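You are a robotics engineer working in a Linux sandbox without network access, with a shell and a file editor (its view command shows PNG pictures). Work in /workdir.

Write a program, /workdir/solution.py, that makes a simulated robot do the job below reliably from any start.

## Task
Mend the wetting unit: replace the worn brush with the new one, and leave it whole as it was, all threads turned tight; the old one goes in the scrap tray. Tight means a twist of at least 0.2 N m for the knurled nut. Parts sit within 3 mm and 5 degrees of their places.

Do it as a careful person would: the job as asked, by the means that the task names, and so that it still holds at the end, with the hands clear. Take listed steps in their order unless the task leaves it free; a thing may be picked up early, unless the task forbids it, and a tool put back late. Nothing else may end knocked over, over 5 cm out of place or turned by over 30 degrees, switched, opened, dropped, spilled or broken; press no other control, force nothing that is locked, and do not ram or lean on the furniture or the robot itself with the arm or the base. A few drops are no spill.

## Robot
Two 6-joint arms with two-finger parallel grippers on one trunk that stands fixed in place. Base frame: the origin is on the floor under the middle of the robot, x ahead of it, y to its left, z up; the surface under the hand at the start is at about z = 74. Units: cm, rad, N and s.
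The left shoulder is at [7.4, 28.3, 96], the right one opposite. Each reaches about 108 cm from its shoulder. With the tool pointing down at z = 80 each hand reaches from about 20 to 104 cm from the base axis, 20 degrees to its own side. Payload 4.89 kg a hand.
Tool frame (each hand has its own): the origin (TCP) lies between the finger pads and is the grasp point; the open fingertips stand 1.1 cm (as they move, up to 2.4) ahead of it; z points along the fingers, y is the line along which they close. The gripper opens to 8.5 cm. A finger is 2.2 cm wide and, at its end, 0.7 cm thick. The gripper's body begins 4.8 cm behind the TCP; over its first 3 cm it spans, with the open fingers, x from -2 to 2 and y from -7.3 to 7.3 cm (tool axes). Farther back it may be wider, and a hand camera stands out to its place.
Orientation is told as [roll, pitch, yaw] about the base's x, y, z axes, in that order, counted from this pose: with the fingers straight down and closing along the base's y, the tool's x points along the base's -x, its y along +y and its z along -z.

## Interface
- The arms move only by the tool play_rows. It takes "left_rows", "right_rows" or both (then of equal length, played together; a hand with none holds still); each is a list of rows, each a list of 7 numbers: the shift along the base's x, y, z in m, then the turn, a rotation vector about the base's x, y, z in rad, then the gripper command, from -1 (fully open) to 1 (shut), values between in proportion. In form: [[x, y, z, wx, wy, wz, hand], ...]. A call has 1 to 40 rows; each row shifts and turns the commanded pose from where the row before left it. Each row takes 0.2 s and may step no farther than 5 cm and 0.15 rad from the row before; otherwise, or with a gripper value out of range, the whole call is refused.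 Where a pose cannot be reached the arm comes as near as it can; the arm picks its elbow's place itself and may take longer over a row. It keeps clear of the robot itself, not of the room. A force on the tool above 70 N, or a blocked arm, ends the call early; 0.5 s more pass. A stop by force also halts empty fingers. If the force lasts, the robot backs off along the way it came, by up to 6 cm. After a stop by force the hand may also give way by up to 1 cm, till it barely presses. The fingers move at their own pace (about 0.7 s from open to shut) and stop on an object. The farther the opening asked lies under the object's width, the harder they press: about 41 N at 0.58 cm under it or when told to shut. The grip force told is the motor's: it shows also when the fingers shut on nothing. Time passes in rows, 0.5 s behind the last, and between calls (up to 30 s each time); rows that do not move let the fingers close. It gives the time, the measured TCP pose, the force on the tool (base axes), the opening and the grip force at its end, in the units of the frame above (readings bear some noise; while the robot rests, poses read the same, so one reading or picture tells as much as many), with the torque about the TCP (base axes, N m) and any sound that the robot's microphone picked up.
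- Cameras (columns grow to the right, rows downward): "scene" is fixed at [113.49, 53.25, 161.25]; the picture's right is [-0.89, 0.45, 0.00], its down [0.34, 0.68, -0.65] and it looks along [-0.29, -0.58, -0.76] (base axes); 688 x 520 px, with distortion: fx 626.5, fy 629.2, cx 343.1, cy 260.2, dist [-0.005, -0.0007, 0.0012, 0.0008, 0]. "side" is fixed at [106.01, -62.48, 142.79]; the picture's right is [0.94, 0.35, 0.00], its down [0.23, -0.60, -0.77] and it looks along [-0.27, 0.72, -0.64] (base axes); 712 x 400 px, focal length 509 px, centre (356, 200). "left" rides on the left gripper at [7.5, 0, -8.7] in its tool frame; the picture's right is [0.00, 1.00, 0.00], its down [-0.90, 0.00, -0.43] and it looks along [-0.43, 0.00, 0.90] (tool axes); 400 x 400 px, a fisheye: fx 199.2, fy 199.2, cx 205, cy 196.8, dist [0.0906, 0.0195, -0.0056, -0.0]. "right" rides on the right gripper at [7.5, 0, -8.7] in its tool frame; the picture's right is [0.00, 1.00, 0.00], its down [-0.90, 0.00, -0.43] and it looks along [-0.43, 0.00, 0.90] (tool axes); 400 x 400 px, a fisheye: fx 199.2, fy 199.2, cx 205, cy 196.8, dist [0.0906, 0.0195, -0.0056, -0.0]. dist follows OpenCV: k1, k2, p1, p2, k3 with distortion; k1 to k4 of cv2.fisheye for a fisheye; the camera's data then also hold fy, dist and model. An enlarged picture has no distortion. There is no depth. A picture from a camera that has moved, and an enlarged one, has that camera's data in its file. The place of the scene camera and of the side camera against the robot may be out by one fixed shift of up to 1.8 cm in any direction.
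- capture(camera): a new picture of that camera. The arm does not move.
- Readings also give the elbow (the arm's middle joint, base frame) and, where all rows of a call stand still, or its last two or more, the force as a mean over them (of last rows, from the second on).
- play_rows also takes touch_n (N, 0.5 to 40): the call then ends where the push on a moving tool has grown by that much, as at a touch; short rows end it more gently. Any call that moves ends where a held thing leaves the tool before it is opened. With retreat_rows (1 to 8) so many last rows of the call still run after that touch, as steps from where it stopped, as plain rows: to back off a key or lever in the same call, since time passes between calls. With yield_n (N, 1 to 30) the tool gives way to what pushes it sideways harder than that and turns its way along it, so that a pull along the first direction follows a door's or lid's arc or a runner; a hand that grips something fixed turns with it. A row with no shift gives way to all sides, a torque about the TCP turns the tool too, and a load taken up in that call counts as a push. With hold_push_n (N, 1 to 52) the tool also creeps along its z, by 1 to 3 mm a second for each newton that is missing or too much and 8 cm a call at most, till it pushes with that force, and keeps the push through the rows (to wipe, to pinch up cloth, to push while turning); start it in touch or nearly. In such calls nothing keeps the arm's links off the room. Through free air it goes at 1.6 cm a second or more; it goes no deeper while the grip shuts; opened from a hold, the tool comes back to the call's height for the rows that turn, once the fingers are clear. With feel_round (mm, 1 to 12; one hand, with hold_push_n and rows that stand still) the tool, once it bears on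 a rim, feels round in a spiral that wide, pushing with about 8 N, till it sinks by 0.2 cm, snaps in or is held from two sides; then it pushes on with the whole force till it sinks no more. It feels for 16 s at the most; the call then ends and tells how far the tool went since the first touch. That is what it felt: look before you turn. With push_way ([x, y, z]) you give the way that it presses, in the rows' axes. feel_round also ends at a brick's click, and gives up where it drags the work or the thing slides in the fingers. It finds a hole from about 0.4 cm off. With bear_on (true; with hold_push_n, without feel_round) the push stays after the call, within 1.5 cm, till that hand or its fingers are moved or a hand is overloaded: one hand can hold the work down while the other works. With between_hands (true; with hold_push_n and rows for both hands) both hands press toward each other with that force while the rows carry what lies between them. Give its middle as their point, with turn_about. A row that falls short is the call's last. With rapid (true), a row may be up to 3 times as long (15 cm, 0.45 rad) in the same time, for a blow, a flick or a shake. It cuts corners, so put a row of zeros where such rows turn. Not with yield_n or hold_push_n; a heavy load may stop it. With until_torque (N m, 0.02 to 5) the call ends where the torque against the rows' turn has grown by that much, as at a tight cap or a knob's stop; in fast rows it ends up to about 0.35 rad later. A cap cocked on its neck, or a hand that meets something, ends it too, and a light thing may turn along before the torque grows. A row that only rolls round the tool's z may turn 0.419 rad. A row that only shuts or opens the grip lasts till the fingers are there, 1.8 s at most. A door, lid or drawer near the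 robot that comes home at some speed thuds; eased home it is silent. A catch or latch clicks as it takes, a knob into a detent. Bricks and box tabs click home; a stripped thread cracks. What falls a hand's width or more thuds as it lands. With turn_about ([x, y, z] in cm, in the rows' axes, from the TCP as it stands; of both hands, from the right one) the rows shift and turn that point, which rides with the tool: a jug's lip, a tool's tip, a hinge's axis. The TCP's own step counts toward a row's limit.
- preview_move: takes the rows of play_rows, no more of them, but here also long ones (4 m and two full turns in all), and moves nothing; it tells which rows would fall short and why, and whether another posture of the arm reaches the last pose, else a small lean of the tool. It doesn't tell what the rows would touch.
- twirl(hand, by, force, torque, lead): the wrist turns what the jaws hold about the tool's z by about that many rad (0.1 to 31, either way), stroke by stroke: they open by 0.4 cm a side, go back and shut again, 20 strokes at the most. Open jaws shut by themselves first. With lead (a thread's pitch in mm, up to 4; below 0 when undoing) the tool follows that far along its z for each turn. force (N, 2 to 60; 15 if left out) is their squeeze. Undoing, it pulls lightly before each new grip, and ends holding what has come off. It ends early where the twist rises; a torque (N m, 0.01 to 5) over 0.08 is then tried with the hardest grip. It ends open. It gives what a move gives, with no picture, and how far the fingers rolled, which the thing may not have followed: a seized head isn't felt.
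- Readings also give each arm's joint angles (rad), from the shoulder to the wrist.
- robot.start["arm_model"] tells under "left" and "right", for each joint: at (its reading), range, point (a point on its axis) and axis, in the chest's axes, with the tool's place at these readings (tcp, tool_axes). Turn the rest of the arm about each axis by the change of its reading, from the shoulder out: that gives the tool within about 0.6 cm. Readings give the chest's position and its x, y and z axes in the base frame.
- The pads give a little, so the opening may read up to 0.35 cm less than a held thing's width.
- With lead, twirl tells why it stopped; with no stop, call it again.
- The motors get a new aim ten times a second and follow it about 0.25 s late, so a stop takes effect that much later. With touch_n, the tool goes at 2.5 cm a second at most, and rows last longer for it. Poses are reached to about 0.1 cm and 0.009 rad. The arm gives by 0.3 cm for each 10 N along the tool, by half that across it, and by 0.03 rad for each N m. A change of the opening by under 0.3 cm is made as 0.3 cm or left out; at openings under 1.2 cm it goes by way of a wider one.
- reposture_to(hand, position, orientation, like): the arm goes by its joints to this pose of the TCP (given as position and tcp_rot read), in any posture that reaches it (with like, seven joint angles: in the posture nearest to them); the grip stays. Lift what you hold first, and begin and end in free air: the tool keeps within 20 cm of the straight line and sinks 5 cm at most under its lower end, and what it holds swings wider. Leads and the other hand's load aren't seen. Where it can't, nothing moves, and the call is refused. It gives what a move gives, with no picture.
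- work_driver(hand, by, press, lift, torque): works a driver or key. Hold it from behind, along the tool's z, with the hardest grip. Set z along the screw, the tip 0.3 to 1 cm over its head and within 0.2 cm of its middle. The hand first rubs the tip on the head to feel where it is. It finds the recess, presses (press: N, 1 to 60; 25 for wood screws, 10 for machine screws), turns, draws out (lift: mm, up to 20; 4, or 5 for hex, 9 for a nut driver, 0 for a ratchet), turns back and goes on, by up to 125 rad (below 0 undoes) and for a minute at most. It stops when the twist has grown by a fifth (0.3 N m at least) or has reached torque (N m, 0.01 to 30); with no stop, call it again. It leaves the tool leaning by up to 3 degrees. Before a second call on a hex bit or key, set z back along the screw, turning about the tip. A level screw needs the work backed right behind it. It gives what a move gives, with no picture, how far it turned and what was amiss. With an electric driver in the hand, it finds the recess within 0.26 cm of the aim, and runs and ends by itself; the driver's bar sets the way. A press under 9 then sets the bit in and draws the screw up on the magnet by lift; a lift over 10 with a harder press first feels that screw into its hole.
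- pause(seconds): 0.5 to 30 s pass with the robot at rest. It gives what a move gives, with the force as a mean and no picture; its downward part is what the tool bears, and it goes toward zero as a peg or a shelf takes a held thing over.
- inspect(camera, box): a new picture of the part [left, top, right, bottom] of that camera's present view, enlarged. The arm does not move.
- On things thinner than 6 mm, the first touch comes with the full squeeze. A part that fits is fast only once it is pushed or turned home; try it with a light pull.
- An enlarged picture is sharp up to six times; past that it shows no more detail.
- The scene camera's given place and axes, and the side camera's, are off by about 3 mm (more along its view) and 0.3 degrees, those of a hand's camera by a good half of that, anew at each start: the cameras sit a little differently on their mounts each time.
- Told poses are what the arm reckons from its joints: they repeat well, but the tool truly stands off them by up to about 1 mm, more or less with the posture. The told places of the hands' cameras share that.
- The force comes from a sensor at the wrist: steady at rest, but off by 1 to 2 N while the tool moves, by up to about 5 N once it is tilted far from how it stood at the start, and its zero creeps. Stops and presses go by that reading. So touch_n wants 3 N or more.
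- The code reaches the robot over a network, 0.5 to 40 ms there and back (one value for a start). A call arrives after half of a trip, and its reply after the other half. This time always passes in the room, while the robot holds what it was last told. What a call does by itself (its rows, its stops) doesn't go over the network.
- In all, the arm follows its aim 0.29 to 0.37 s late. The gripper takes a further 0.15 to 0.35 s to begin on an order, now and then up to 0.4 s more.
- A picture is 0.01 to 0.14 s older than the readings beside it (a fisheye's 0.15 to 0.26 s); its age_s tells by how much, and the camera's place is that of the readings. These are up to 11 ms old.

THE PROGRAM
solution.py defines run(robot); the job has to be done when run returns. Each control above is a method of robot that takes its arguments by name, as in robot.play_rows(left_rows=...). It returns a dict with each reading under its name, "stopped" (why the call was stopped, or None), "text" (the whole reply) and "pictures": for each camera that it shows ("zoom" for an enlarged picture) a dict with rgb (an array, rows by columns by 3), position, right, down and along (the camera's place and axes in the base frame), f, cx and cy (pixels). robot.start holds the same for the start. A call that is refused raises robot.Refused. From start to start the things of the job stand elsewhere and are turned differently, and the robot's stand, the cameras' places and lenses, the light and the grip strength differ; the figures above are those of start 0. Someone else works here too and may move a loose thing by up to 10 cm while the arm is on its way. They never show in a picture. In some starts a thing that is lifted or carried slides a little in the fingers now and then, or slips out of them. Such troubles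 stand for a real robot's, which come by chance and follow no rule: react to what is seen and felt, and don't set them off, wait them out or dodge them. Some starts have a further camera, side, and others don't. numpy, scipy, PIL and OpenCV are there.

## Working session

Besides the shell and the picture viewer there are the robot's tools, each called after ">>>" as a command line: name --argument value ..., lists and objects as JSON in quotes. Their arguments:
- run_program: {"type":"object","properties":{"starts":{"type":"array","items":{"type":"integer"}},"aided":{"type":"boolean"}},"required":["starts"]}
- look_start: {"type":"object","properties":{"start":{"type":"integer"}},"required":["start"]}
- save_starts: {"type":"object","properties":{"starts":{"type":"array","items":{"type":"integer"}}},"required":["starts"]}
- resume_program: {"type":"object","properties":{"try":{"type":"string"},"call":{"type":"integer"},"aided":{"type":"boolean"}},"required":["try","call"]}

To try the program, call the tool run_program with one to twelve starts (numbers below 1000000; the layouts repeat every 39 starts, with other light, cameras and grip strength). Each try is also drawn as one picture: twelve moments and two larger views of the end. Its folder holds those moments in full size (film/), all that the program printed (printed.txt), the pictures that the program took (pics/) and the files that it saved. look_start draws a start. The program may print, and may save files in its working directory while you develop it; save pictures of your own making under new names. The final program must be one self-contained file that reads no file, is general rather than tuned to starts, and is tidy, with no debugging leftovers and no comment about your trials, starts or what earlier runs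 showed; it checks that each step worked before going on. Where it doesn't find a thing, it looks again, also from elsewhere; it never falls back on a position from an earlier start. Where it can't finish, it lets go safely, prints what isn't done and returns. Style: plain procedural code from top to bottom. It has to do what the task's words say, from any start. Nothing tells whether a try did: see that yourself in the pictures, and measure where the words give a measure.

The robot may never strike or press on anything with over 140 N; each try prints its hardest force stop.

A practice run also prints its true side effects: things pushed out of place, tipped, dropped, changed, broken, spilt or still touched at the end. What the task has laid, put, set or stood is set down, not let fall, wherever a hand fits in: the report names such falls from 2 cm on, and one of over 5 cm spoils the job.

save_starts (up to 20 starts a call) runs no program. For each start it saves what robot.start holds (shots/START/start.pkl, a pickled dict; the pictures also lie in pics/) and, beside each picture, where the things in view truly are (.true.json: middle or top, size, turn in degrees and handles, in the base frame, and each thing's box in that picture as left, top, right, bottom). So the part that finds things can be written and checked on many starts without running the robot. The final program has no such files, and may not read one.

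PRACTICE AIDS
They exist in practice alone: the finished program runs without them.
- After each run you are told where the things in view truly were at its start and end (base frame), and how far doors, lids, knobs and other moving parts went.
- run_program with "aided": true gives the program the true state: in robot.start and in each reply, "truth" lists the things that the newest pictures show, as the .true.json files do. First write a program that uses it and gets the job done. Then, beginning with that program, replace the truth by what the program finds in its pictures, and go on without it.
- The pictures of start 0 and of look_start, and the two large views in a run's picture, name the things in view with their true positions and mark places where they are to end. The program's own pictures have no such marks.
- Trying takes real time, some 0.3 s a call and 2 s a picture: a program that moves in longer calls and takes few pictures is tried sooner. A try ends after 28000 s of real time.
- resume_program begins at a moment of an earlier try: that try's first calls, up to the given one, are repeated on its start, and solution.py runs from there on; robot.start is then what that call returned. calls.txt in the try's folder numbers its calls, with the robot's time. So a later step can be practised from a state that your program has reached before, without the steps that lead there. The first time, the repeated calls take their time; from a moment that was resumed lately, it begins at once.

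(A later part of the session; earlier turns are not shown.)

```bash
cd /workdir && sed -n 470,900p solution.py
```

```text
def filled(boxes, step):
    grids = [np.meshgrid(*(np.linspace(m - h, m + h, int(2 * h / step) + 2) for m, h in zip(box[:3], box[3:])))
             for box in boxes]
    return np.vstack([np.reshape(grid, (3, -1)).T for grid in grids])


SPOUT = (6.0, 6.1, 1.5, 0.4, 1.0, 0.4)
SOLID = {'nut': mirrored((0, 0, 0, 1.3, 0.45, 0.55), (0, 0, 0, 0.45, 1.3, 0.55), (0, 0, 0, 0.97, 0.97, 0.55),
                         (0, 0, -0.85, 0.55, 0.55, 0.3)),
         'plate': mirrored((0, 0, 0, 7.2, 2.4, 0.5)),
         'brush': mirrored((0, 0, 0, 3.9, 1.5, 0.9), (0, 0, 2.35, 3.0, 0.7, 1.45)),
         'tray': mirrored((0, 0, -1.3, 6.5, 5.0, 0.2), (0, 4.85, 0, 6.5, 0.15, 1.5), (6.35, 0, 0, 0.15, 5.0, 1.5)),
         'unit': mirrored((0, 0, 0.2, 8.5, 5.1, 0.15), (0, 4.95, 1.35, 8.5, 0.15, 1.0),     # trough
                          (8.35, 0, 1.35, 0.15, 5.1, 1.0),
                          (5.8, 0, 1.7, 1.2, 1.4, 1.3), (5.8, 0, 4.2, 0.3, 0.3, 1.2),       # posts and studs
                          (0, 0, 0.8, 4.3, 1.15, 0.4), (3.3, 1.77, 1.2, 1.05, 0.19, 0.7),   # the brush's seat
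                          (4.16, 0, 1.2, 0.19, 1.95, 0.7),
                          (9.55, 0, 0.35, 1.05, 1.05, 0.35), SPOUT)}
CLOUD = {kind: filled(boxes, 0.7) for kind, boxes in SOLID.items()}
CLOUD['leaflet'] = np.vstack([carried(SHEET, filled([(0, 0, 0, 22.2, 16.0, 1.2)], 1.5)),
                              filled([(0, 0, 0.3, 22.0, 10.6, 0.3)], 1.5)])
# What else has the nuts' colour: the unit's spout and the leaflet's drawings.
BRASS = {'unit': filled([SPOUT], 1.0), 'leaflet': carried(SHEET, filled([(0, 2, 0, 22.2, 14.5, 0)], 50))}


def resting(kind, tilt):
    """A thing's pose on the table when it is tipped over its side by so many degrees."""
    pose = turn(x=np.radians(tilt))
    return shift(z=-lowest(SOLID[kind], pose)) @ pose


def tip_ahead(opening):
    """How far the fingertips stand ahead of the TCP."""
    return np.sqrt(5.75 ** 2 - (opening / 2 - 0.55) ** 2) - 3.3


def hand_solid(opening):
    """The space that the hand takes at this opening and while it shuts by another cm."""
    half, tip = opening / 2, tip_ahead(opening - 1.0)
    gripper = mirrored((0, half + 0.125, tip - 0.25, 1.1, 0.625, 0.25), (0, half + 0.475, tip - 2.1, 1.1, 0.975, 1.6),
                       (0, half + 1.55, tip - 5.4, 2.0, 2.05, 1.7), (0, 0, -6.2, 2.0, 7.3, 1.8),
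                       (0, 0, -13.8, 4.3, 6.5, 6.8))
    return np.vstack([gripper, (7.75, 0, -10.5, 3.75, 2.6, 3.5)])


def home(hand):
    return shift(55, 42 * SIDE[hand], 112) @ DOWN


def arm_shape(hand, poses):
    """For each pose of the tool: the arm's corners from hand to shoulder, its spare reach and its wrist's roll."""
    base = hands[hand]['base']
    wrist = poses[:, :3, 3] - WRIST * poses[:, :3, 2]
    x, y, _ = (wrist - base).T
    azimuth = np.arctan2(y, x) + SIDE[hand] * np.arcsin(13.4 / np.maximum(np.hypot(x, y), 13.4))
    across = np.column_stack([-np.sin(azimuth), np.cos(azimuth), 0 * azimuth])
    ahead = np.cross(poses[:, :3, 2], across)
    ahead /= np.linalg.norm(ahead, axis=1, keepdims=True) + 1e-9
    outward = 13.4 * SIDE[hand] * across
    span = wrist - 10 * ahead + outward - base
    stretch = np.linalg.norm(span, axis=1, keepdims=True)
    along = (stretch ** 2 + 42.5 ** 2 - 39.2 ** 2) / (2 * stretch)
    elbow = base + (span * along + np.cross(span, across) * np.sqrt(np.maximum(42.5 ** 2 - along ** 2, 0))) / stretch
    corners = [wrist + 5 * poses[:, :3, 2], wrist, wrist - 10 * ahead, base + span, elbow, elbow - outward,
               base - outward]
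    roll = np.arctan2(-(poses[:, :3, 1] * ahead).sum(1), -(poses[:, :3, 0] * ahead).sum(1))
    joints = np.minimum(2.88 - np.abs(roll), -2 * (poses[:, 2, 2] + np.cos(MOST_LEAN)))
    return np.stack(corners, 1), np.min([STRETCH - stretch[:, 0], stretch[:, 0] - 32, 20 * joints], axis=0), roll


def strain(hand, poses):
    """How awkward it is to work at each pose: 0 at ease, infinite out of reach."""
    spare = np.minimum(arm_shape(hand, poses)[1], arm_shape(hand, shift(z=6) @ poses)[1])
    return np.where(spare > 0, 0.16 * np.maximum(7 - spare, 0) ** 2, np.inf)


def nearest_hand(pose):
    return min(hands, key=lambda hand: np.linalg.norm(pose[:2, 3] - hands[hand]['base'][:2]))


def loads():
    return {state['load'] for state in hands.values()}


def loaded_hand():
    return next((hand for hand in hands if hands[hand]['load']), None)


def surroundings(*but):
    """The points of all things that stand in known places."""
    names = places.keys() - lost - {*but} - loads()
    return cKDTree(np.vstack([NONE, *(carried(places[name], CLOUD[KIND[name]]) for name in sorted(names))]))


def gap(boxes, pose, around):
    """How far a solid at this pose stays from the table and the things around, up to 3 cm."""
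    points = (around.data - pose[:3, 3]) @ pose[:3, :3]
    points = points[(np.abs(points) < (np.abs(boxes[:, :3]) + boxes[:, 3:]).max(0) + 3).all(1)].T
    beyond = (np.abs(points - boxes[:, :3, None]) - boxes[:, 3:, None]).max(1)
    return min(lowest(boxes, pose) - table_z(), beyond.min(initial=3.0))


def arm_room(hand, pose, around):
    """How far the arm stays from everything else, and from the end of its reach, with the tool at this pose."""
    (corners,), (reach,), _ = arm_shape(hand, pose[None])
    links = np.linspace(corners[:-1], corners[1:], 14)
    spare = np.minimum(around.query(links, distance_upper_bound=9)[0], links[..., 2] - table_z() - 2.0)
    spare = np.minimum(spare, np.linalg.norm(links - home(OTHER[hand])[:3, 3] - 10 * UP, axis=2) - 11)
    return min(2 * reach + 2, (spare - [4.2, 4.5, 5.5, 4.2, 5.5, 5.0]).min() + min(link['doubt'] / 8, 1))


def room(hand, pose, opening, around, loaded=True):
    """How far arm, hand and load stay from everything else with the tool at this pose."""
    gaps = [arm_room(hand, pose, around), gap(hand_solid(opening), pose, around)]
    if loaded and hands[hand]['load']:
        gaps.append(gap(SOLID[KIND[hands[hand]['load']]], pose @ hands[hand]['hold'], around))
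    return min(gaps)


def pose_numbers(hand, pose):
    """Place, lean and yaw of the tool, the yaw counted within the wrist's range."""
    axis = np.cross(-UP, pose[:3, 2])
    lean = axis / (np.linalg.norm(axis) + 1e-12) * (np.pi - tilt_of(pose))
    about = np.arctan2(*(pose[:3, 3] - hands[hand]['base'])[1::-1]) + arm_shape(hand, pose[None])[2][0]
    return np.array([*pose[:3, 3], *lean[:2], about + wrapped(yaw_of(turn(*-lean) @ pose @ DOWN) - about)])


def through(stops, step):
    """The tool's poses on straight lines between stops, with a rest at each."""
    poses = []
    for a, b in zip(stops, stops[1:]):
        way = b - a
        count = int(np.ceil(max(np.linalg.norm(way[:3]) / step, (np.hypot(*way[3:5]) + abs(way[5])) / 0.14)))
        for x, y, z, lean_x, lean_y, yaw in np.linspace(a, b, count + 1)[1:]:
            poses.append(shift(x, y, z) @ turn(lean_x, lean_y) @ turn(z=yaw) @ DOWN)
        poses += poses[-1:] * min(count, 1)
    return poses


def ways_between(hand, a, b):
    """The ways to try, each as the clearance wanted and its stops: low and plain ones first, then winding ones."""
    up = np.eye(6)[2]
    rises = sorted(itertools.product((0, 0.5, 1.2, 2, 3, 4.2, 6, 9, 15, 22, 30), repeat=2),
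                   key=lambda rise: sum(rise) + 3 * max(a[2] + rise[0], b[2] + rise[1]))
    for wanted, x, y in DETOURS:
        for rise_a, rise_b in rises:
            detour = [(a + b + up * (rise_a + rise_b)) / 2 + [x, y * SIDE[hand], 0, 0, 0, 0]] if x or y else []
            yield wanted, [a, a + up * rise_a, *detour, b + up * rise_b, b]
    for size in np.linspace(6, 26, 1500):
        swerves = [[*RANDOM.uniform([-size, -size, 0], size), *-RANDOM.uniform() * end[3:5], 0] for end in (a, b)]
        yield 1.0, [a, a + swerves[0], b + swerves[1], b]


def route(hand, goal, opening):
    """The stops of the first clear way to a pose, or None. Near its ends it may be as narrow as they are."""
    around = surroundings()
    ends = np.array([hands[hand]['aim'], goal])
    spare = [room(hand, end, opening, around) - 0.1 for end in ends]
    for wanted, stops in ways_between(hand, *(pose_numbers(hand, end) for end in ends)):
        poses = RANDOM.permutation([goal, *through(stops, 1.0)])
        needs = (spare + 0.2 * np.linalg.norm(poses[:, None, :2, 3] - ends[:, :2, 3], axis=2)).min(1)
        if all(room(hand, pose, opening, around) > min(need, wanted) for pose, need in zip(poses, needs)):
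            return stops
    return None


# ---------------------------------------------------------------------------- moving

def tool(hand):
    """The measured pose of a hand's tool."""
    pose = shift(*link[hand + '_position'])
    pose[:3, :3] = Rotation.from_euler('xyz', link[hand + '_tcp_rot']).as_matrix()
    return pose @ DOWN


def play(hand, poses, opening=None, **limit):
    """Leads the tool through the poses. Tells whether the given limit on touch or torque stopped it."""
    state, stopped = hands[hand], None
    if opening is not None:
        state['opening'] = min(opening, WIDE)
    while poses and not stopped:
        rows = [[*(b - a)[:3, 3] / 100, *turn_between(a, b), 1 - 2 * state['opening'] / WIDE]
                for a, b in zip([state['aim'], *poses], poses[:40])]
        link.update(link['robot'].play_rows(**{hand + '_rows': np.round(rows, 8).tolist()}, **limit))
        stopped = link['stopped']
        state['aim'], poses = tool(hand) if stopped else poses[:40][-1], poses[40:]
    name = state['load']
    if name:
        places[name] = tool(hand) @ state['hold']
        if abs(link[hand + '_grip_width'] - state['width']) > 0.3 or 'left the tool' in (stopped or ''):
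            state['load'] = None
            lost.add(name)
            fallen.add(name)
            raise Trouble(f'the {name} slipped from the fingers')
    if stopped and 'asked' not in stopped:
        raise Trouble(stopped)
    return bool(stopped)


def slide(hand, goal, step=2.0):
    """Moves straight to a pose and comes to rest."""
    play(hand, through([pose_numbers(hand, pose) for pose in (hands[hand]['aim'], goal)], step) + [goal])


def feel(hand, start, way, step, force):
    """Moves from the start along a way till the tool meets this force. Tells whether it did."""
    length = np.linalg.norm(way)
    touched = play(hand, [shift(*way * part) @ start for part in np.linspace(0, 1, int(length / step) + 2)],
                   touch_n=force)
    if touched:
        hands[hand]['aim'] = shift(*way * ((tool(hand) - start)[:3, 3] @ way) / length ** 2) @ start
    return touched


def grip(hand, opening):
    play(hand, [hands[hand]['aim']], opening)


def travel(hand, goal, opening=WIDE):
    """Goes to a pose in free air by a clear way, with the other arm out of the way."""
    if apart(hands[OTHER[hand]]['aim'], home(OTHER[hand])) > 1 and apart(goal, home(hand)) > 1:
        travel(OTHER[hand], home(OTHER[hand]))
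    state = hands[hand]
    state['aim'] = tool(hand)
    opening = 0.0 if state['load'] else opening
    stops = route(hand, goal, max(opening, link[hand + '_grip_width']))
    if stops is None:
        raise Trouble(f'the {hand} hand finds no clear way')
    play(hand, through(stops, 2.0 if state['load'] else 4.0) + [goal], opening)


def trimmed(hand):
    """The present aim, set right by what the tool misses it by. Sideways the wrist does that: it steps finer."""
    aim = hands[hand]['aim']
    outward = (aim[:3, 3] - hands[hand]['base']) * [1, 1, 0]
    outward /= np.linalg.norm(outward)
    miss = (aim - tool(hand))[:3, 3]
    swing = turn(*miss @ np.cross(UP, outward) / WRIST * outward @ aim[:3, :3])
    return shift(*outward * (miss @ outward) + UP * miss) @ aim @ shift(z=-WRIST) @ swing @ shift(z=WRIST)


def rolled(start, angle, step=0.4):
    """The poses of a roll about the tool's own axis, counter-clockwise as seen from above."""
    return [start @ turn(z=-part) for part in np.linspace(0, angle, int(abs(angle) / step) + 2)[1:]]


# ---------------------------------------------------------------------------- finding things

def mounted(picture, pose):
    """The place and axes of a picture's camera, carried by a pose."""
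    return dict(zip(('right', 'down', 'along'), axes_of(picture) @ pose[:3, :3].T),
                position=carried(pose, picture['position']))


def corrected(camera, picture):
    """A picture with its camera's white and measured place."""
    lens = cameras[camera]
    return {**picture, **mounted(lens, tool(camera) if camera in hands else np.eye(4)), 'white': lens['white']}


def take(camera):
    return corrected(camera, link['robot'].capture(camera=camera)['pictures'][camera])


def zoom(camera, points, margin):
    """An enlarged picture of the points and a margin round them."""
    lens = corrected(camera, cameras[camera])
    size = np.array(lens['rgb'].shape[1::-1])
    pixels = project(lens, points[:, None] + margin * np.vstack([np.eye(3), -np.eye(3)]))
    pixels = np.clip(pixels.reshape(-1, 2), 0, size)
    half = size * np.clip((np.ptp(pixels, axis=0) / size).max(), 1 / 6, 0.9) / 2
    middle = np.clip((pixels.min(0) + pixels.max(0)) / 2, half, size - half)
    box = [int(edge) for edge in (*(middle - half), *(middle + half))]
    return corrected(camera, link['robot'].inspect(camera=camera, box=box)['pictures']['zoom'])


def zoom_on_spot(camera, name, spot):
    radius = 1.15 * RADIUS[KIND[name]] + 2.0
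    ring = [(radius * np.cos(a), radius * np.sin(a), z) for a in np.arange(12) * np.pi / 6 for z in (0, 5.5)]
    return zoom(camera, carried(shift(*spot[:2], table_z()), ring), 0)


def set_up_camera(camera):
    """Learns a camera's lens and white, and a hand camera's place on the tool from the open fingers."""
    lens = cameras[camera] = dict(link['robot'].capture(camera=camera)['pictures'][camera])
    u, v = project(lens, [(x, y, table_z()) for x in range(62, 100, 2) for y in range(-36, 37, 2)]).astype(int).T
    shown = (u >= 0) & (u < lens['rgb'].shape[1]) & (v >= 0) & (v < lens['rgb'].shape[0])
    colours = lens['rgb'][v[shown], u[shown]] if shown.any() else lens['rgb'].reshape(-1, 3)
    lens['white'] = np.median(colours[colours[:, 1] >= 0.6 * np.percentile(colours[:, 1], 75)], 0)
    if camera in hands:
        pose = tool(camera)
        lens.update(mounted(lens, np.linalg.inv(pose)))
        views = [{**zoom(camera, carried(pose, [(0, y, 0.2)]), 2.3), 'share': 0.5} for y in (-4.6, 4.6)]
        seen, score = refine('fingertips', views, pose, [0.4, 0.4, 0.4, 0, 0, 0], slack=0.015)
        if score > 0.5:
            lens.update(mounted(lens, np.linalg.inv(seen) @ pose))


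def stand_over(hand, spot, height, yaw=0.0, ahead=2.0):
    """Takes the hand as near as it safely gets to where its camera looks down on a spot."""
    around = surroundings()
    azimuth = np.arctan2(*(spot[:2] - hands[hand]['base'][:2])[::-1])
    ahead = 11 if hands[hand]['load'] else ahead
    best = level(*spot[:2], table_z() + height, azimuth + yaw) @ shift(x=ahead) @ DOWN
    for step in sorted(itertools.product(range(-39, 22, 3), range(-24, 25, 4), (0, 4, 9, 16)), key=np.linalg.norm):
        if room(hand, shift(*step) @ best, WIDE, around) > 2:
            return travel(hand, shift(*step) @ best)
    raise Trouble(f'the {hand} hand finds no place to look from')


def record(name, pose):
    """Notes where a thing was found, unless its twin is there. Of poses that look alike it keeps the nearest."""
    kind = KIND[name]
    if any(KIND[other] == kind and apart(places[other], pose) < 1.2 for other in places.keys() - lost):
        return False
    if kind == 'plate' and pose[2, 2] < 0:
        pose = pose @ turn(x=np.pi)
    if kind == 'nut':
        flat = abs(pose[2, 2]) > 0.997
        yaw = yaw_of(places['unit']) if flat else np.arctan2(pose[0, 2], -pose[1, 2])
        pose = level(*pose[:3, 3], yaw) @ turn(x=np.pi * (pose[2, 2] < 0) if flat else tilt_of(pose))
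    elif name in places and pose[:3, 0] @ places[name][:3, 0] < 0:
        pose = pose @ turn(z=np.pi)
    places[name] = pose
    lost.discard(name)
    return True


def untried(name, spots, tried):
    """Those of the spots that neither a tried one nor an earlier one covers."""
    kept = []
    for spot in spots:
        if all(np.linalg.norm((spot - other)[:2]) > 1.6 + RADIUS[KIND[name]] / 5 for other in (*tried, *kept)):
            kept.append(spot)
    return kept


def likely_spots(name, pictures, tried=()):
    """Where to look next for a lost thing: where its colour shows, and at or round its last place."""
    last = places.get(name, places['unit'])[:3, 3]
    patches = [patch for picture in pictures for patch in strays(picture, name, np.clip(last[2] - table_z(), 1.3, 2.5))]
    patches.sort(key=lambda patch: np.linalg.norm(patch[0] - last) - 5 * min(patch[1] / COLOUR[name][1], 5))
    coloured = untried(name, [spot for spot, _ in patches], tried)
    ring = last + (2.5 + 0.6 * RADIUS[KIND[name]]) * np.array([NONE, *np.eye(3)[:2], *-np.eye(3)[:2]])
    nearby = untried(name, ring, tried) if name in places else []
    return untried(name, coloured[:1] + nearby[:1] + coloured[1:2], tried)


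def spot_from_afar(name, camera, picture):
    """Looks for a thing that stands on the table without moving. Tells whether it is there."""
    for spot in likely_spots(name, [picture]):
        pose, score = best_pose(name, [zoom_on_spot(camera, name, spot)], spot, [0])
        if score > 0.5 and record(name, pose):
            return True
    return False


def spot_from_near(name, hand, spot):
    """Looks at a spot from three sides for a thing that may lie anyhow. Gives its likeliest pose and its match."""
    views, kind = [], KIND[name]
    for yaw in (-1.9, 0.0, 1.9):
        stand_over(hand, spot, 10 + RADIUS[kind], yaw, -1.5 - RADIUS[kind] / 2)
        views.append(zoom_on_spot(hand, name, spot))
    pose, score = best_pose(name, views, spot, TILTS[kind])
    if name != 'tray':
        tumbled, better = best_pose(name, views, spot)
        propped = surroundings().query(carried(tumbled, CLOUD[kind]))[0].min() < 0.8
        grounded = lowest(SOLID[kind], tumbled) < table_z() + 0.4
        if better > score + (0.05 if propped else 0.2 if grounded else 1):
            pose, score = tumbled, better
    return pose, score


def look_out(lookout):
    """A picture from above a place or, if none is given, one from each camera with the free hands out of the way."""
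    if lookout is None:
        for hand in hands:
            if not hands[hand]['load']:
                travel(hand, home(hand))
        return [take(camera) for camera in cameras]
    hand = loaded_hand() or nearest_hand(lookout)
    stand_over(hand, lookout[:3, 3], 20)
    return [take(hand)]


def find(name):
    """Searches for a thing: round its last place, with every camera from afar, then all over the table.

    A faint sighting counts only if the whole search brings no clear one.
    """
    unit, last = places['unit'], places.get(name, places['unit'])
    tried, faint = [], []
    for lookout in (last, None, shift(x=8) @ last, shift(y=25) @ unit, shift(y=-25) @ unit):
        for spot in likely_spots(name, look_out(lookout), tried):
            pose, score = spot_from_near(name, loaded_hand() or nearest_hand(shift(*spot)), spot)
            if score > 0.45 and record(name, pose):
                return
            tried.append(spot)
            if score > 0.35 and apart(pose, unit @ shift(*SPOUT[:3])) > 1.3:
                faint.append((score, pose))
    if not any(record(name, pose) for _, pose in sorted(faint, key=lambda sighting: -sighting[0])):
        raise Trouble(f'the {name} is nowhere to be seen')


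def locate(hand, name, least=0.45, rise=0.0):
    """Tells how far a thing is from its known place. One clear view is enough to measure it anew if it is upright."""
    kind = KIND[name]
    picture = zoom(hand, carried(places[name], CLOUD[kind]), 1.0)
    leeway = 0.12 if name == 'worn brush' and apart(places[name], seats[name]) < 0.5 else 0.4
    spread = [leeway, leeway, rise, 0, 0, 0 if kind == 'nut' else leeway / 10]
    pose, score = refine(name, [picture], places[name], spread, slack=SLACK[kind])
    if score < least:
        lost.add(name)
        raise Trouble(f'the {name} is not where it should be')
    if score < 0.4:
        return 0.0
    off = apart(pose, places[name])
    if off > 0.9 or tilt_of(pose) < 0.1:
        places[name] = pose
    return off


def look_in_hand(hand):
    """Measures how the load lies between the fingers: as it was gripped, slid, swung or far off centre."""
    state, pose = hands[hand], tool(hand)
    name, kind = state['load'], KIND[state['load']]
    views = [zoom(hand, carried(places[name], CLOUD[kind]), 0.8)]
    best, score = None, 0.25
    for along, out, swing in ((0.15, 0, 0), (0.25, 0.35, 0), (0.25, 0.35, 0.08), (0.4 * RADIUS[kind], 0.4, 0.2)):
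        seen, better = refine(name, views, places[name], [along, 0, out, 0, swing, 0], pose[:3, :3], SLACK[kind])
        if better > score + 0.06:
```

```bash
cd /workdir && sed -n 900,1290p solution.py
```

```text
        if better > score + 0.06:
            best, score = seen, better
    if best is None:
        raise Trouble(f'the {name} does not show between the fingers')
    places[name], state['hold'] = best, np.linalg.inv(pose) @ best


def over_unit(points, margin=0.0):
    return (np.abs(carried(np.linalg.inv(places['unit']), points)[..., :2]) < np.add((8.5, 5.1), margin)).all(-1).any()


def on_unit(name):
    return over_unit(carried(places[name], CLOUD[KIND[name]]))


def stands(name):
    """Whether a thing stands upright on the table."""
    low = places[name][2, 3] < table_z() + FOOT[KIND[name]] + 0.3
    return low and tilt_of(places[name]) < 0.1 and not on_unit(name)


def keep_track():
    """Notices by their colours when things that stand on the table have been moved."""
    picture = take('scene')
    for name in ('tray', 'new brush', *NUTS):
        if name in lost or not stands(name):
            continue
        if any(np.linalg.norm(spot - places[name][:3, 3]) < 11 + RADIUS[KIND[name]] and not over_unit(spot, 2.5)
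               for spot, _ in strays(picture, name, 1.3)):
            lost.add(name)
            if not spot_from_afar(name, 'scene', picture):
                find(name)


def look_all_round():
    """A picture from each camera. Notes where the leaflet stands if one of them shows it."""
    pictures = {camera: take(camera) for camera in cameras}
    score, leaflet = max((find_leaflet(picture) for picture in pictures.values()), key=lambda one: one[0])
    if score > 0.55:
        places['leaflet'] = leaflet
    return pictures


def look_for_unit():
    """The unit's rough pose, if need be as seen with a hand held over the table."""
    for hand in (None, *hands):
        if hand:
            travel(hand, shift(75, 15 * SIDE[hand], 110) @ turn(z=-1.5 * SIDE[hand]) @ DOWN)
        pairs = [pair for pair in map(nut_pair, look_all_round().values()) if pair is not None]
        if pairs:
            return min(pairs, key=lambda a: sum(min(apart(a, b), 5) for b in pairs) + RANDOM.uniform(0, link['doubt']))
    raise Trouble('the wetting unit is nowhere to be seen')


def assemble_at(unit):
    """Notes the unit's pose, with all its parts in their seats."""
    seats['plate'] = unit @ shift(z=PLATE_TOP - FOOT['plate'])
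    seats['worn brush'] = seats['new brush'] = unit @ shift(z=SEAT_FLOOR + FOOT['brush'])
    for name in NUTS:
        seats[name] = unit @ shift(END[name] * STUD, 0, PLATE_TOP + FOOT['nut'])
    places.update({name: seats[name] for name in (*NUTS, 'plate', 'worn brush')}, unit=unit)


def measure_unit(views, guess, spread, slack):
    """The unit's pose from the outlines of its nuts."""
    up = shift(z=PLATE_TOP + FOOT['nut'])
    pose, score = refine('both nuts', views, guess @ up, spread, slack=slack)
    if score < 0.4:
        raise Trouble('the nuts of the wetting unit do not show clearly')
    return pose @ np.linalg.inv(up)


def sight_unit(camera, rise):
    """The unit's pose as a camera sees it near its known place."""
    picture = zoom(camera, np.array([seats[name][:3, 3] for name in NUTS]), 5.0)
    guess = nut_pair(picture)
    if guess is None or apart(guess, places['unit']) > 5:
        raise Trouble('the wetting unit is not where it seemed to be')
    return measure_unit([picture], guess, [0.3, 0.3, rise, 0, 0, 0.02], 0.06)


def get_ready():
    """Takes both hands up and aside, and gets to know the cameras."""
    for hand in hands:
        slide(hand, shift(z=(home(hand) - tool(hand))[2, 3]) @ tool(hand), 4.0)
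        slide(hand, home(hand), 4.0)
    for camera in sorted(link['robot'].start['pictures'], key=lambda camera: camera in hands):
        set_up_camera(camera)


def survey():
    """Measures the unit from close by, sets the fixed cameras right by it and finds the tray and the new brush."""
    places.clear()
    get_ready()
    assemble_at(look_for_unit())
    hand = nearest_hand(places['unit'])
    stand_over(hand, places['unit'][:3, 3], 19)
    assemble_at(sight_unit(hand, 0.5))
    seen = []
    for yaw in ENDWISE:
        travel(hand, places['unit'] @ level(0, 0, 11.5, yaw) @ DOWN)
        views = [{**zoom(hand, carried(seats[name], CLOUD['nut']), 1.1), 'share': 0.5} for name in NUTS]
        seen.append(measure_unit(views, places['unit'], [0.2, 0.2, 0.2, 0, 0, 0.01], SLACK['nut']))
    assemble_at(level(*sum(seen)[:3, 3] / 2, yaw_of(sum(seen))))
    travel(hand, home(hand))
    for camera in sorted(cameras.keys() - hands.keys()):
        with contextlib.suppress(Trouble):
            error = (places['unit'] - sight_unit(camera, 0.0))[:3, 3]
            cameras[camera].update(mounted(cameras[camera], shift(*error)))
    fitters.update({name: nearest_hand(seat) if name in NUTS else hand for name, seat in seats.items()})
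    threads.update({name: True for name in NUTS})
    lost.update(('tray', 'new brush'))
    for camera, picture in look_all_round().items():
        for name in sorted(lost):
            spot_from_afar(name, camera, picture)


# ---------------------------------------------------------------------------- carrying
# A grasp is a cost, the tool's pose on the part before the grip and after it, and the width gripped.

def grasps_of(width, face, depth, yaws, offsets, extra=0.0, at=np.eye(4)):
    """Ways to grip a part squarely across this width, on faces of this half length and half height."""
    grasps, points = [], filled([(0, 0, 0, face[0], 0, face[1])], 0.2)
    for pitch, offset, less in itertools.product(np.radians(range(-180, 180, 10)), offsets, np.arange(7) * 0.15):
        tip = turn(y=pitch) @ shift(offset, 0, less - depth)
        x, _, z = carried(np.linalg.inv(tip), points).T
        bite = np.minimum(1.1 - np.abs(x), z).max()
        if bite > 0.42:
            poses = [at @ turn(z=yaw) @ tip @ shift(z=tip_ahead(width)) @ DOWN for yaw in yaws]
            grasps += [(extra + 2 * abs(offset) ** 0.5 + 6 * less + 3 / bite ** 2, pose, pose, width) for pose in poses]
    return grasps


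def tipping_grasps():
    """Ways to grip a far brush with the hand leant over its side; the pads tip it square as they shut."""
    grasps, boxes = [], hand_solid(4.0)
    for yaw, pitch, lean in itertools.product(ENDWISE, np.radians(range(-50, 51, 10)), (-0.28, -0.14, 0.14, 0.28)):
        held = turn(z=yaw) @ turn(y=pitch) @ shift(z=2.1) @ DOWN
        before = turn(x=lean) @ held
        grasps.append((8 + 15 * abs(lean), shift(z=0.2 - FOOT['brush'] - lowest(boxes, before)) @ before, held, 3.0))
    return grasps


def plumb_grasps(name):
    """Ways to grip a nut from straight above, however it lies; the pads turn it square as they shut."""
    middle = np.linalg.inv(places[name]) @ level(*places[name][:3, 3], yaw_of(places['unit']))
    poses = [(offset, middle @ spin @ shift(offset, 0, 1.75) @ DOWN)
             for offset in (0, -0.3, 0.3, -0.6, 0.6) for spin in SPINS]
    return [(35 + 5 * abs(offset), pose, pose, 2.8) for offset, pose in poses]


def rail_grasps():
    """Ways to grip a plate that lies askew by the rail beside its slot, squarely or across the rail's corners."""
    return [grasp for side, roll in itertools.product(ENDWISE, (0, 0.3, 0.6))
            for grasp in grasps_of(1.43 * np.cos(roll) + 0.9 * np.sin(roll), (2.0, 0.2), 0.6, ENDWISE, [0],
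                                   15 + 15 * roll, turn(z=side) @ shift(y=1.69) @ turn(x=-roll))]


SPINS = [turn(z=spin) for spin in np.arange(24) * np.pi / 12]
GRASPS = {'nut': [*((cost, spin @ pose, pose, width) for cost, pose, _, width
                    in grasps_of(2.72, (0, 0.45), 0.74, [np.pi / 2], (0, -0.4, 0.4, -0.8, 0.8)) for spin in SPINS),
                  *grasps_of(1.7, (0.5, 0.5), 0.9, ENDWISE, (0, -0.4, 0.4), 8, shift(z=-0.3) @ turn(x=np.pi / 2))],
          'plate': [*(grasp for x in (0, -3.5, 3.5, -5.5, 5.5)
                      for grasp in grasps_of(4.8, (1.3, 0.5), 0.29, ENDWISE, [0], x * x / 2, shift(x))),
                    *rail_grasps(),
                    *grasps_of(1.0, (3.0, 2.4), -1.3, ENDWISE, [0], 25, turn(x=np.pi / 2))],
          'brush': [*(grasp for x in (0, -2.4, 2.4)
                      for grasp in grasps_of(3.0, (1.5, 0.9), 0.47, ENDWISE, [0], abs(x), shift(x))),
                    *grasps_of(7.8, (1.0, 0.6), 0.6, (-np.pi / 2, np.pi / 2), (0, -0.4, 0.4), 10),
                    *grasps_of(4.7, (2.0, 0.7), 0.4, ENDWISE, [0], 20, shift(z=1.45) @ turn(x=np.pi / 2)),
                    *grasps_of(1.4, (3.0, 1.0), 0.9, ENDWISE, [0], 25, shift(z=2.6))]}
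# The tilts at which a part is let go on the table, the wanted ones first. Under 40 degrees it comes to stand.
LAYINGS = {'nut': ([0, 10], [90, 100], [180]), 'plate': ([0], [20, 39]), 'brush': ([0, 15, 30], [90, 105])}
# Where to try next when a part doesn't go into its seat.
HOPS = [shift(radius * np.cos(a), radius * np.sin(a)) for radius, count in ((0, 1), (0.1, 7), (0.2, 7))
        for a in np.arange(count) * 6 * np.pi / count]


def all_grasps(name):
    if name in NUTS and tilt_of(places[name]) > 0.1:
        return GRASPS['nut'] + plumb_grasps(name)
    if KIND[name] == 'brush' and stands(name):
        return GRASPS['brush'] + tipping_grasps()
    return GRASPS[KIND[name]]


def way_in(hand, pose, width, around):
    """Whether the hand can come in along its axis to grip or let go at this pose."""
    return all(room(hand, pose @ shift(z=-back), width + 1.0, around, False) > 0.12 + 0.1 * back
               for back in np.linspace(0, STAND_OFF, 4))


def leaning(poses):
    """What it costs that the tool leans from straight down."""
    lean = np.arccos(np.clip(-poses[:, 2, 2], -1, 1))
    return 13 * lean + 10 * lean ** 2


def ways_to_pick(name):
    """Each (cost, hand, grasp) for a part as it lies. A grip that has twice met something is ruled out."""
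    grasps = all_grasps(name)
    starts = places[name] @ np.array([grasp[1] for grasp in grasps])
    costs = RANDOM.uniform(0, link['doubt'], len(grasps)) + [grasp[0] for grasp in grasps] + leaning(starts)
    widths = np.array([grasp[3] for grasp in grasps])
    for width in set(widths):
        costs[(widths == width) & (lowest(hand_solid(width + 1.0), starts) < table_z() + 0.12)] = np.inf
    alike = np.abs(starts - np.reshape(bumps, (-1, 1, 4, 4))) < (0.3, 0.3, 0.3, 1.5)
    costs[alike.all((2, 3)).sum(0) > 1] = np.inf
    options = []
    for hand in hands:
        extra = apart(hands[hand]['aim'], places[name]) / 25 + RANDOM.uniform(0, 5 * len(bumps))
        options += zip(costs + strain(hand, starts) + extra, itertools.repeat(hand), grasps)
    return options


def best_carry(name, goals, near, fitter=None):
    """The easiest (hand, grasp, goal) that takes a part to one of the goals, or None.

    A part that goes into a seat is fitted by the given hand, held upright.
    """
    around = surroundings(name)
    holder = loaded_hand()
    if holder:
        held = np.linalg.inv(hands[holder]['hold'])
        options = [(0.0, holder, (0.0, held, held, hands[holder]['width']))]
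    else:
        options = ways_to_pick(name)
    distances = np.linalg.norm(goals[:, :2, 3] - near[:2, 3], axis=1) + 12 * goals[:, 2, 3]
    best, least = None, np.inf
    for cost, hand, grasp in sorted(options, key=lambda option: option[0]):
        if cost >= least:
            break
        start, width = places[name] @ grasp[1], grasp[3]
        fit = goals[:, 2] @ grasp[2][:, 2] < -np.cos(0.2 if fitter else MOST_LEAN)
        if not fit.any() or fitter not in (None, hand) or not (holder or way_in(hand, start, width, around)):
            continue
        ends = goals[fit] @ grasp[2]
        ends[:, 2, 3] += 0.4 * (ends[:, 2, 2] > -0.95)
        turns = np.arccos(np.clip(ends[:, :3, 1] @ start[:3, 1], -1, 1))
        totals = cost + distances[fit] - distances.min() + strain(hand, ends) + 0.7 * leaning(ends) + 3 * turns
        order = np.argsort(totals)
        for i in (*order[:40], *order[40:600:7]):
            if totals[i] < least and way_in(hand, ends[i], width, around):
                best, least = (hand, grasp, goals[fit][i]), totals[i]
    return best


def free_spots(name, tilts, hand, clearance):
    """Poses on the table at these tilts that keep a part clear of all else, within this hand's easy reach."""
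    around, kind = surroundings(name), KIND[name]
    x, y, z = places['unit'][:3, 3]
    spots = np.array([shift(x + dx, y + dy, z) for dx in np.arange(-20, 21, 2.5) for dy in np.arange(-40, 41, 2.5)])
    tools = spots @ shift(z=2.3) @ DOWN
    spots = spots[(strain(hand, tools) < 6) & [arm_room(hand, pose, around) > 0.2 for pose in tools]]
    spots = np.concatenate([spots @ spin @ resting(kind, tilt)
                            for spin in SPINS[::2] for tilt in {*tilts, *np.negative(tilts)}])
    outline = spots[:, :2, :3] @ filled(SOLID[kind], 2.5).T + spots[:, :2, 3:]
    distances = cKDTree(around.data[:, :2]).query(outline.transpose(0, 2, 1), distance_upper_bound=clearance)[0]
    return spots[np.isinf(distances.min(1))]


def with_elbow_room(name, spots, hand):
    """Those of the poses at which this hand can lean to both sides, as it must to right a part."""
    around = surroundings(name)
    leans = [turn(x=0.8 * way) @ level(0, 0, 3, -way * np.pi / 2) @ DOWN for way in (-1, 1)]
    pivots = [level(*spot[:2, 3], table_z() + 2.3, yaw_of(spot)) for spot in spots]
    return spots[[all(room(hand, pivot @ lean, 3.0, around, False) > 1.2 for lean in leans) for pivot in pivots]]


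def carry_to_table(name, hand, near, clearance):
    """The easiest carry to a free spot where this hand can take the part up again, upright if that can be."""
    near = shift(*RANDOM.normal(0, link['doubt'], 2)) @ near
    layings = LAYINGS[KIND[name]]
    for i, tilts in enumerate(layings + layings[1:]):
        spots = free_spots(name, tilts, hand, max(clearance - link['doubt'] / 4, 2.0))
        carry = best_carry(name, with_elbow_room(name, spots, hand) if 0 < i < len(layings) else spots, near)
        if carry:
            return carry
    return None


def rise_to_clear(hand, pose):
    """How far above this pose the load is clear of everything."""
    around = surroundings()
    return next((rise for rise in np.arange(1.25, 7.0, 0.25)
                 if room(hand, shift(z=rise) @ pose, hands[hand]['width'], around) > 0.9), 4.0)


def check_grip(hand, name, width):
    """Checks by their opening that the shut fingers have the part between them."""
    if abs(link[hand + '_grip_width'] - width) > 0.3:
        lost.add(name)
        raise Trouble(f'the fingers did not get the {name}')


def stand_before(hand, name, grasp, opening):
    """Brings the open hand to just before a part and sees whether that is still there."""
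    try:
        travel(hand, places[name] @ grasp @ shift(z=-STAND_OFF), opening)
    except Trouble:
        bumps.append(places[name] @ grasp)
        raise
    if locate(hand, name, max(0.45 - link['doubt'] / 40, 0.25)) > 0.9:
        raise Trouble(f'the {name} is not where it seemed to be')


def move_in(hand, name, pose):
    """Brings the open fingers from just before a part to either side of it."""
    slide(hand, pose @ shift(z=0.5 - STAND_OFF))
    if feel(hand, trimmed(hand), pose[:3, 2] * (STAND_OFF - 0.5), 0.45, 6):
        lost.add(name)
        bumps.append(pose)
        raise Trouble(f'the hand met something on its way to the {name}')
    bumps.clear()


def pick(hand, name, grasp):
    """Grips a part, checks the width between the fingers and lifts it clear."""
    _, before, held, width = grasp
    stand_before(hand, name, before, width + 1.0)
    move_in(hand, name, places[name] @ before)
    grip(hand, 0.0)
    check_grip(hand, name, width)
    hold = np.linalg.inv(held)
    if stands(name):
        places[name] = shift(z=0.43 * width * tilt_of(before @ hold)) @ places[name]
    hold[0, 3], _, hold[2, 3] = (np.linalg.inv(tool(hand)) @ places[name])[:3, 3]
    hands[hand].update(load=name, hold=hold, width=link[hand + '_grip_width'])
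    start = hands[hand]['aim']
    if feel(hand, start, UP * rise_to_clear(hand, start), 0.3, 12):
        slide(hand, start, 0.3)
        let_go(hand)
        lost.add(name)
        raise Trouble(f'the {name} is caught')


def let_go(hand):
    """Opens the fingers a little and draws them back."""
    hands[hand]['load'] = None
    grip(hand, link[hand + '_grip_width'] + 1.0)
    slide(hand, hands[hand]['aim'] @ shift(z=-STAND_OFF), 1.5)


def feel_round(hand):
    """Rubs a load that stands on the rim of its seat round in a small spiral till it sinks."""
    link.update(link['robot'].play_rows(**{hand + '_rows': [[0, 0, 0, 0, 0, 0, 1]]}, hold_push_n=5, feel_round=4))
    hands[hand]['aim'] = tool(hand)
    grip(hand, 0.0)


def fit_in(hand, name, goal, rise):
    """Lowers the load into its seat by touch. Where it stops too high, it tries again a little to the side."""
    for hop in HOPS:
        look_in_hand(hand)
        slide(hand, shift(z=rise - 0.4) @ hop @ goal @ np.linalg.inv(hands[hand]['hold']))
        start = trimmed(hand)
        if feel(hand, start, -UP * (rise + 0.4), 0.1, 3.5):
            first = (places[name] - goal)[2, 3]
            if 0.3 < first < 1.3:
                feel_round(hand)
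            if (places[name] - goal)[2, 3] < np.clip(first - 0.5, 0.3, 0.5):
                return
        slide(hand, shift(z=(start - hands[hand]['aim'])[2, 3] + 0.4) @ hands[hand]['aim'], 0.5)
    raise Trouble(f'the {name} does not go down into its seat')


def lay_down(hand, name, goal):
    """Lowers the load till it touches, the last of the way slowly."""
    start, height = hands[hand]['aim'], (places[name] - goal)[2, 3]
    if not feel(hand, start, -UP * (height - 1.0), 0.45, 6):
        feel(hand, hands[hand]['aim'], -UP * 1.8, 0.1, 3.5)
    if (places[name] - goal)[2, 3] > 0.8:
        slide(hand, start, 1.0)
        look_in_hand(hand)
        raise Trouble(f'the {name} does not go all the way down')


def put(hand, name, goal, fitted):
    """Sets the load down, lets go and sees how it lies."""
    end, floor = goal @ np.linalg.inv(hands[hand]['hold']), lowest(SOLID[KIND[name]], goal)
    rise = max(rise_to_clear(hand, end), table_z() + 4.0 - floor)
    travel(hand, shift(z=rise) @ end)
    if apart(goal, places['tray']) < 5 and locate(hand, 'tray', 0.4) > 0.5:
        raise Trouble('the tray is not where it seemed to be')
    if fitted:
        fit_in(hand, name, goal, rise)
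    else:
        lay_down(hand, name, goal)
    let_go(hand)
    fallen.discard(name)
    places[name] = level(*goal[:2, 3], floor + FOOT[KIND[name]], yaw_of(goal)) if tilt_of(goal) < 0.7 else goal
```

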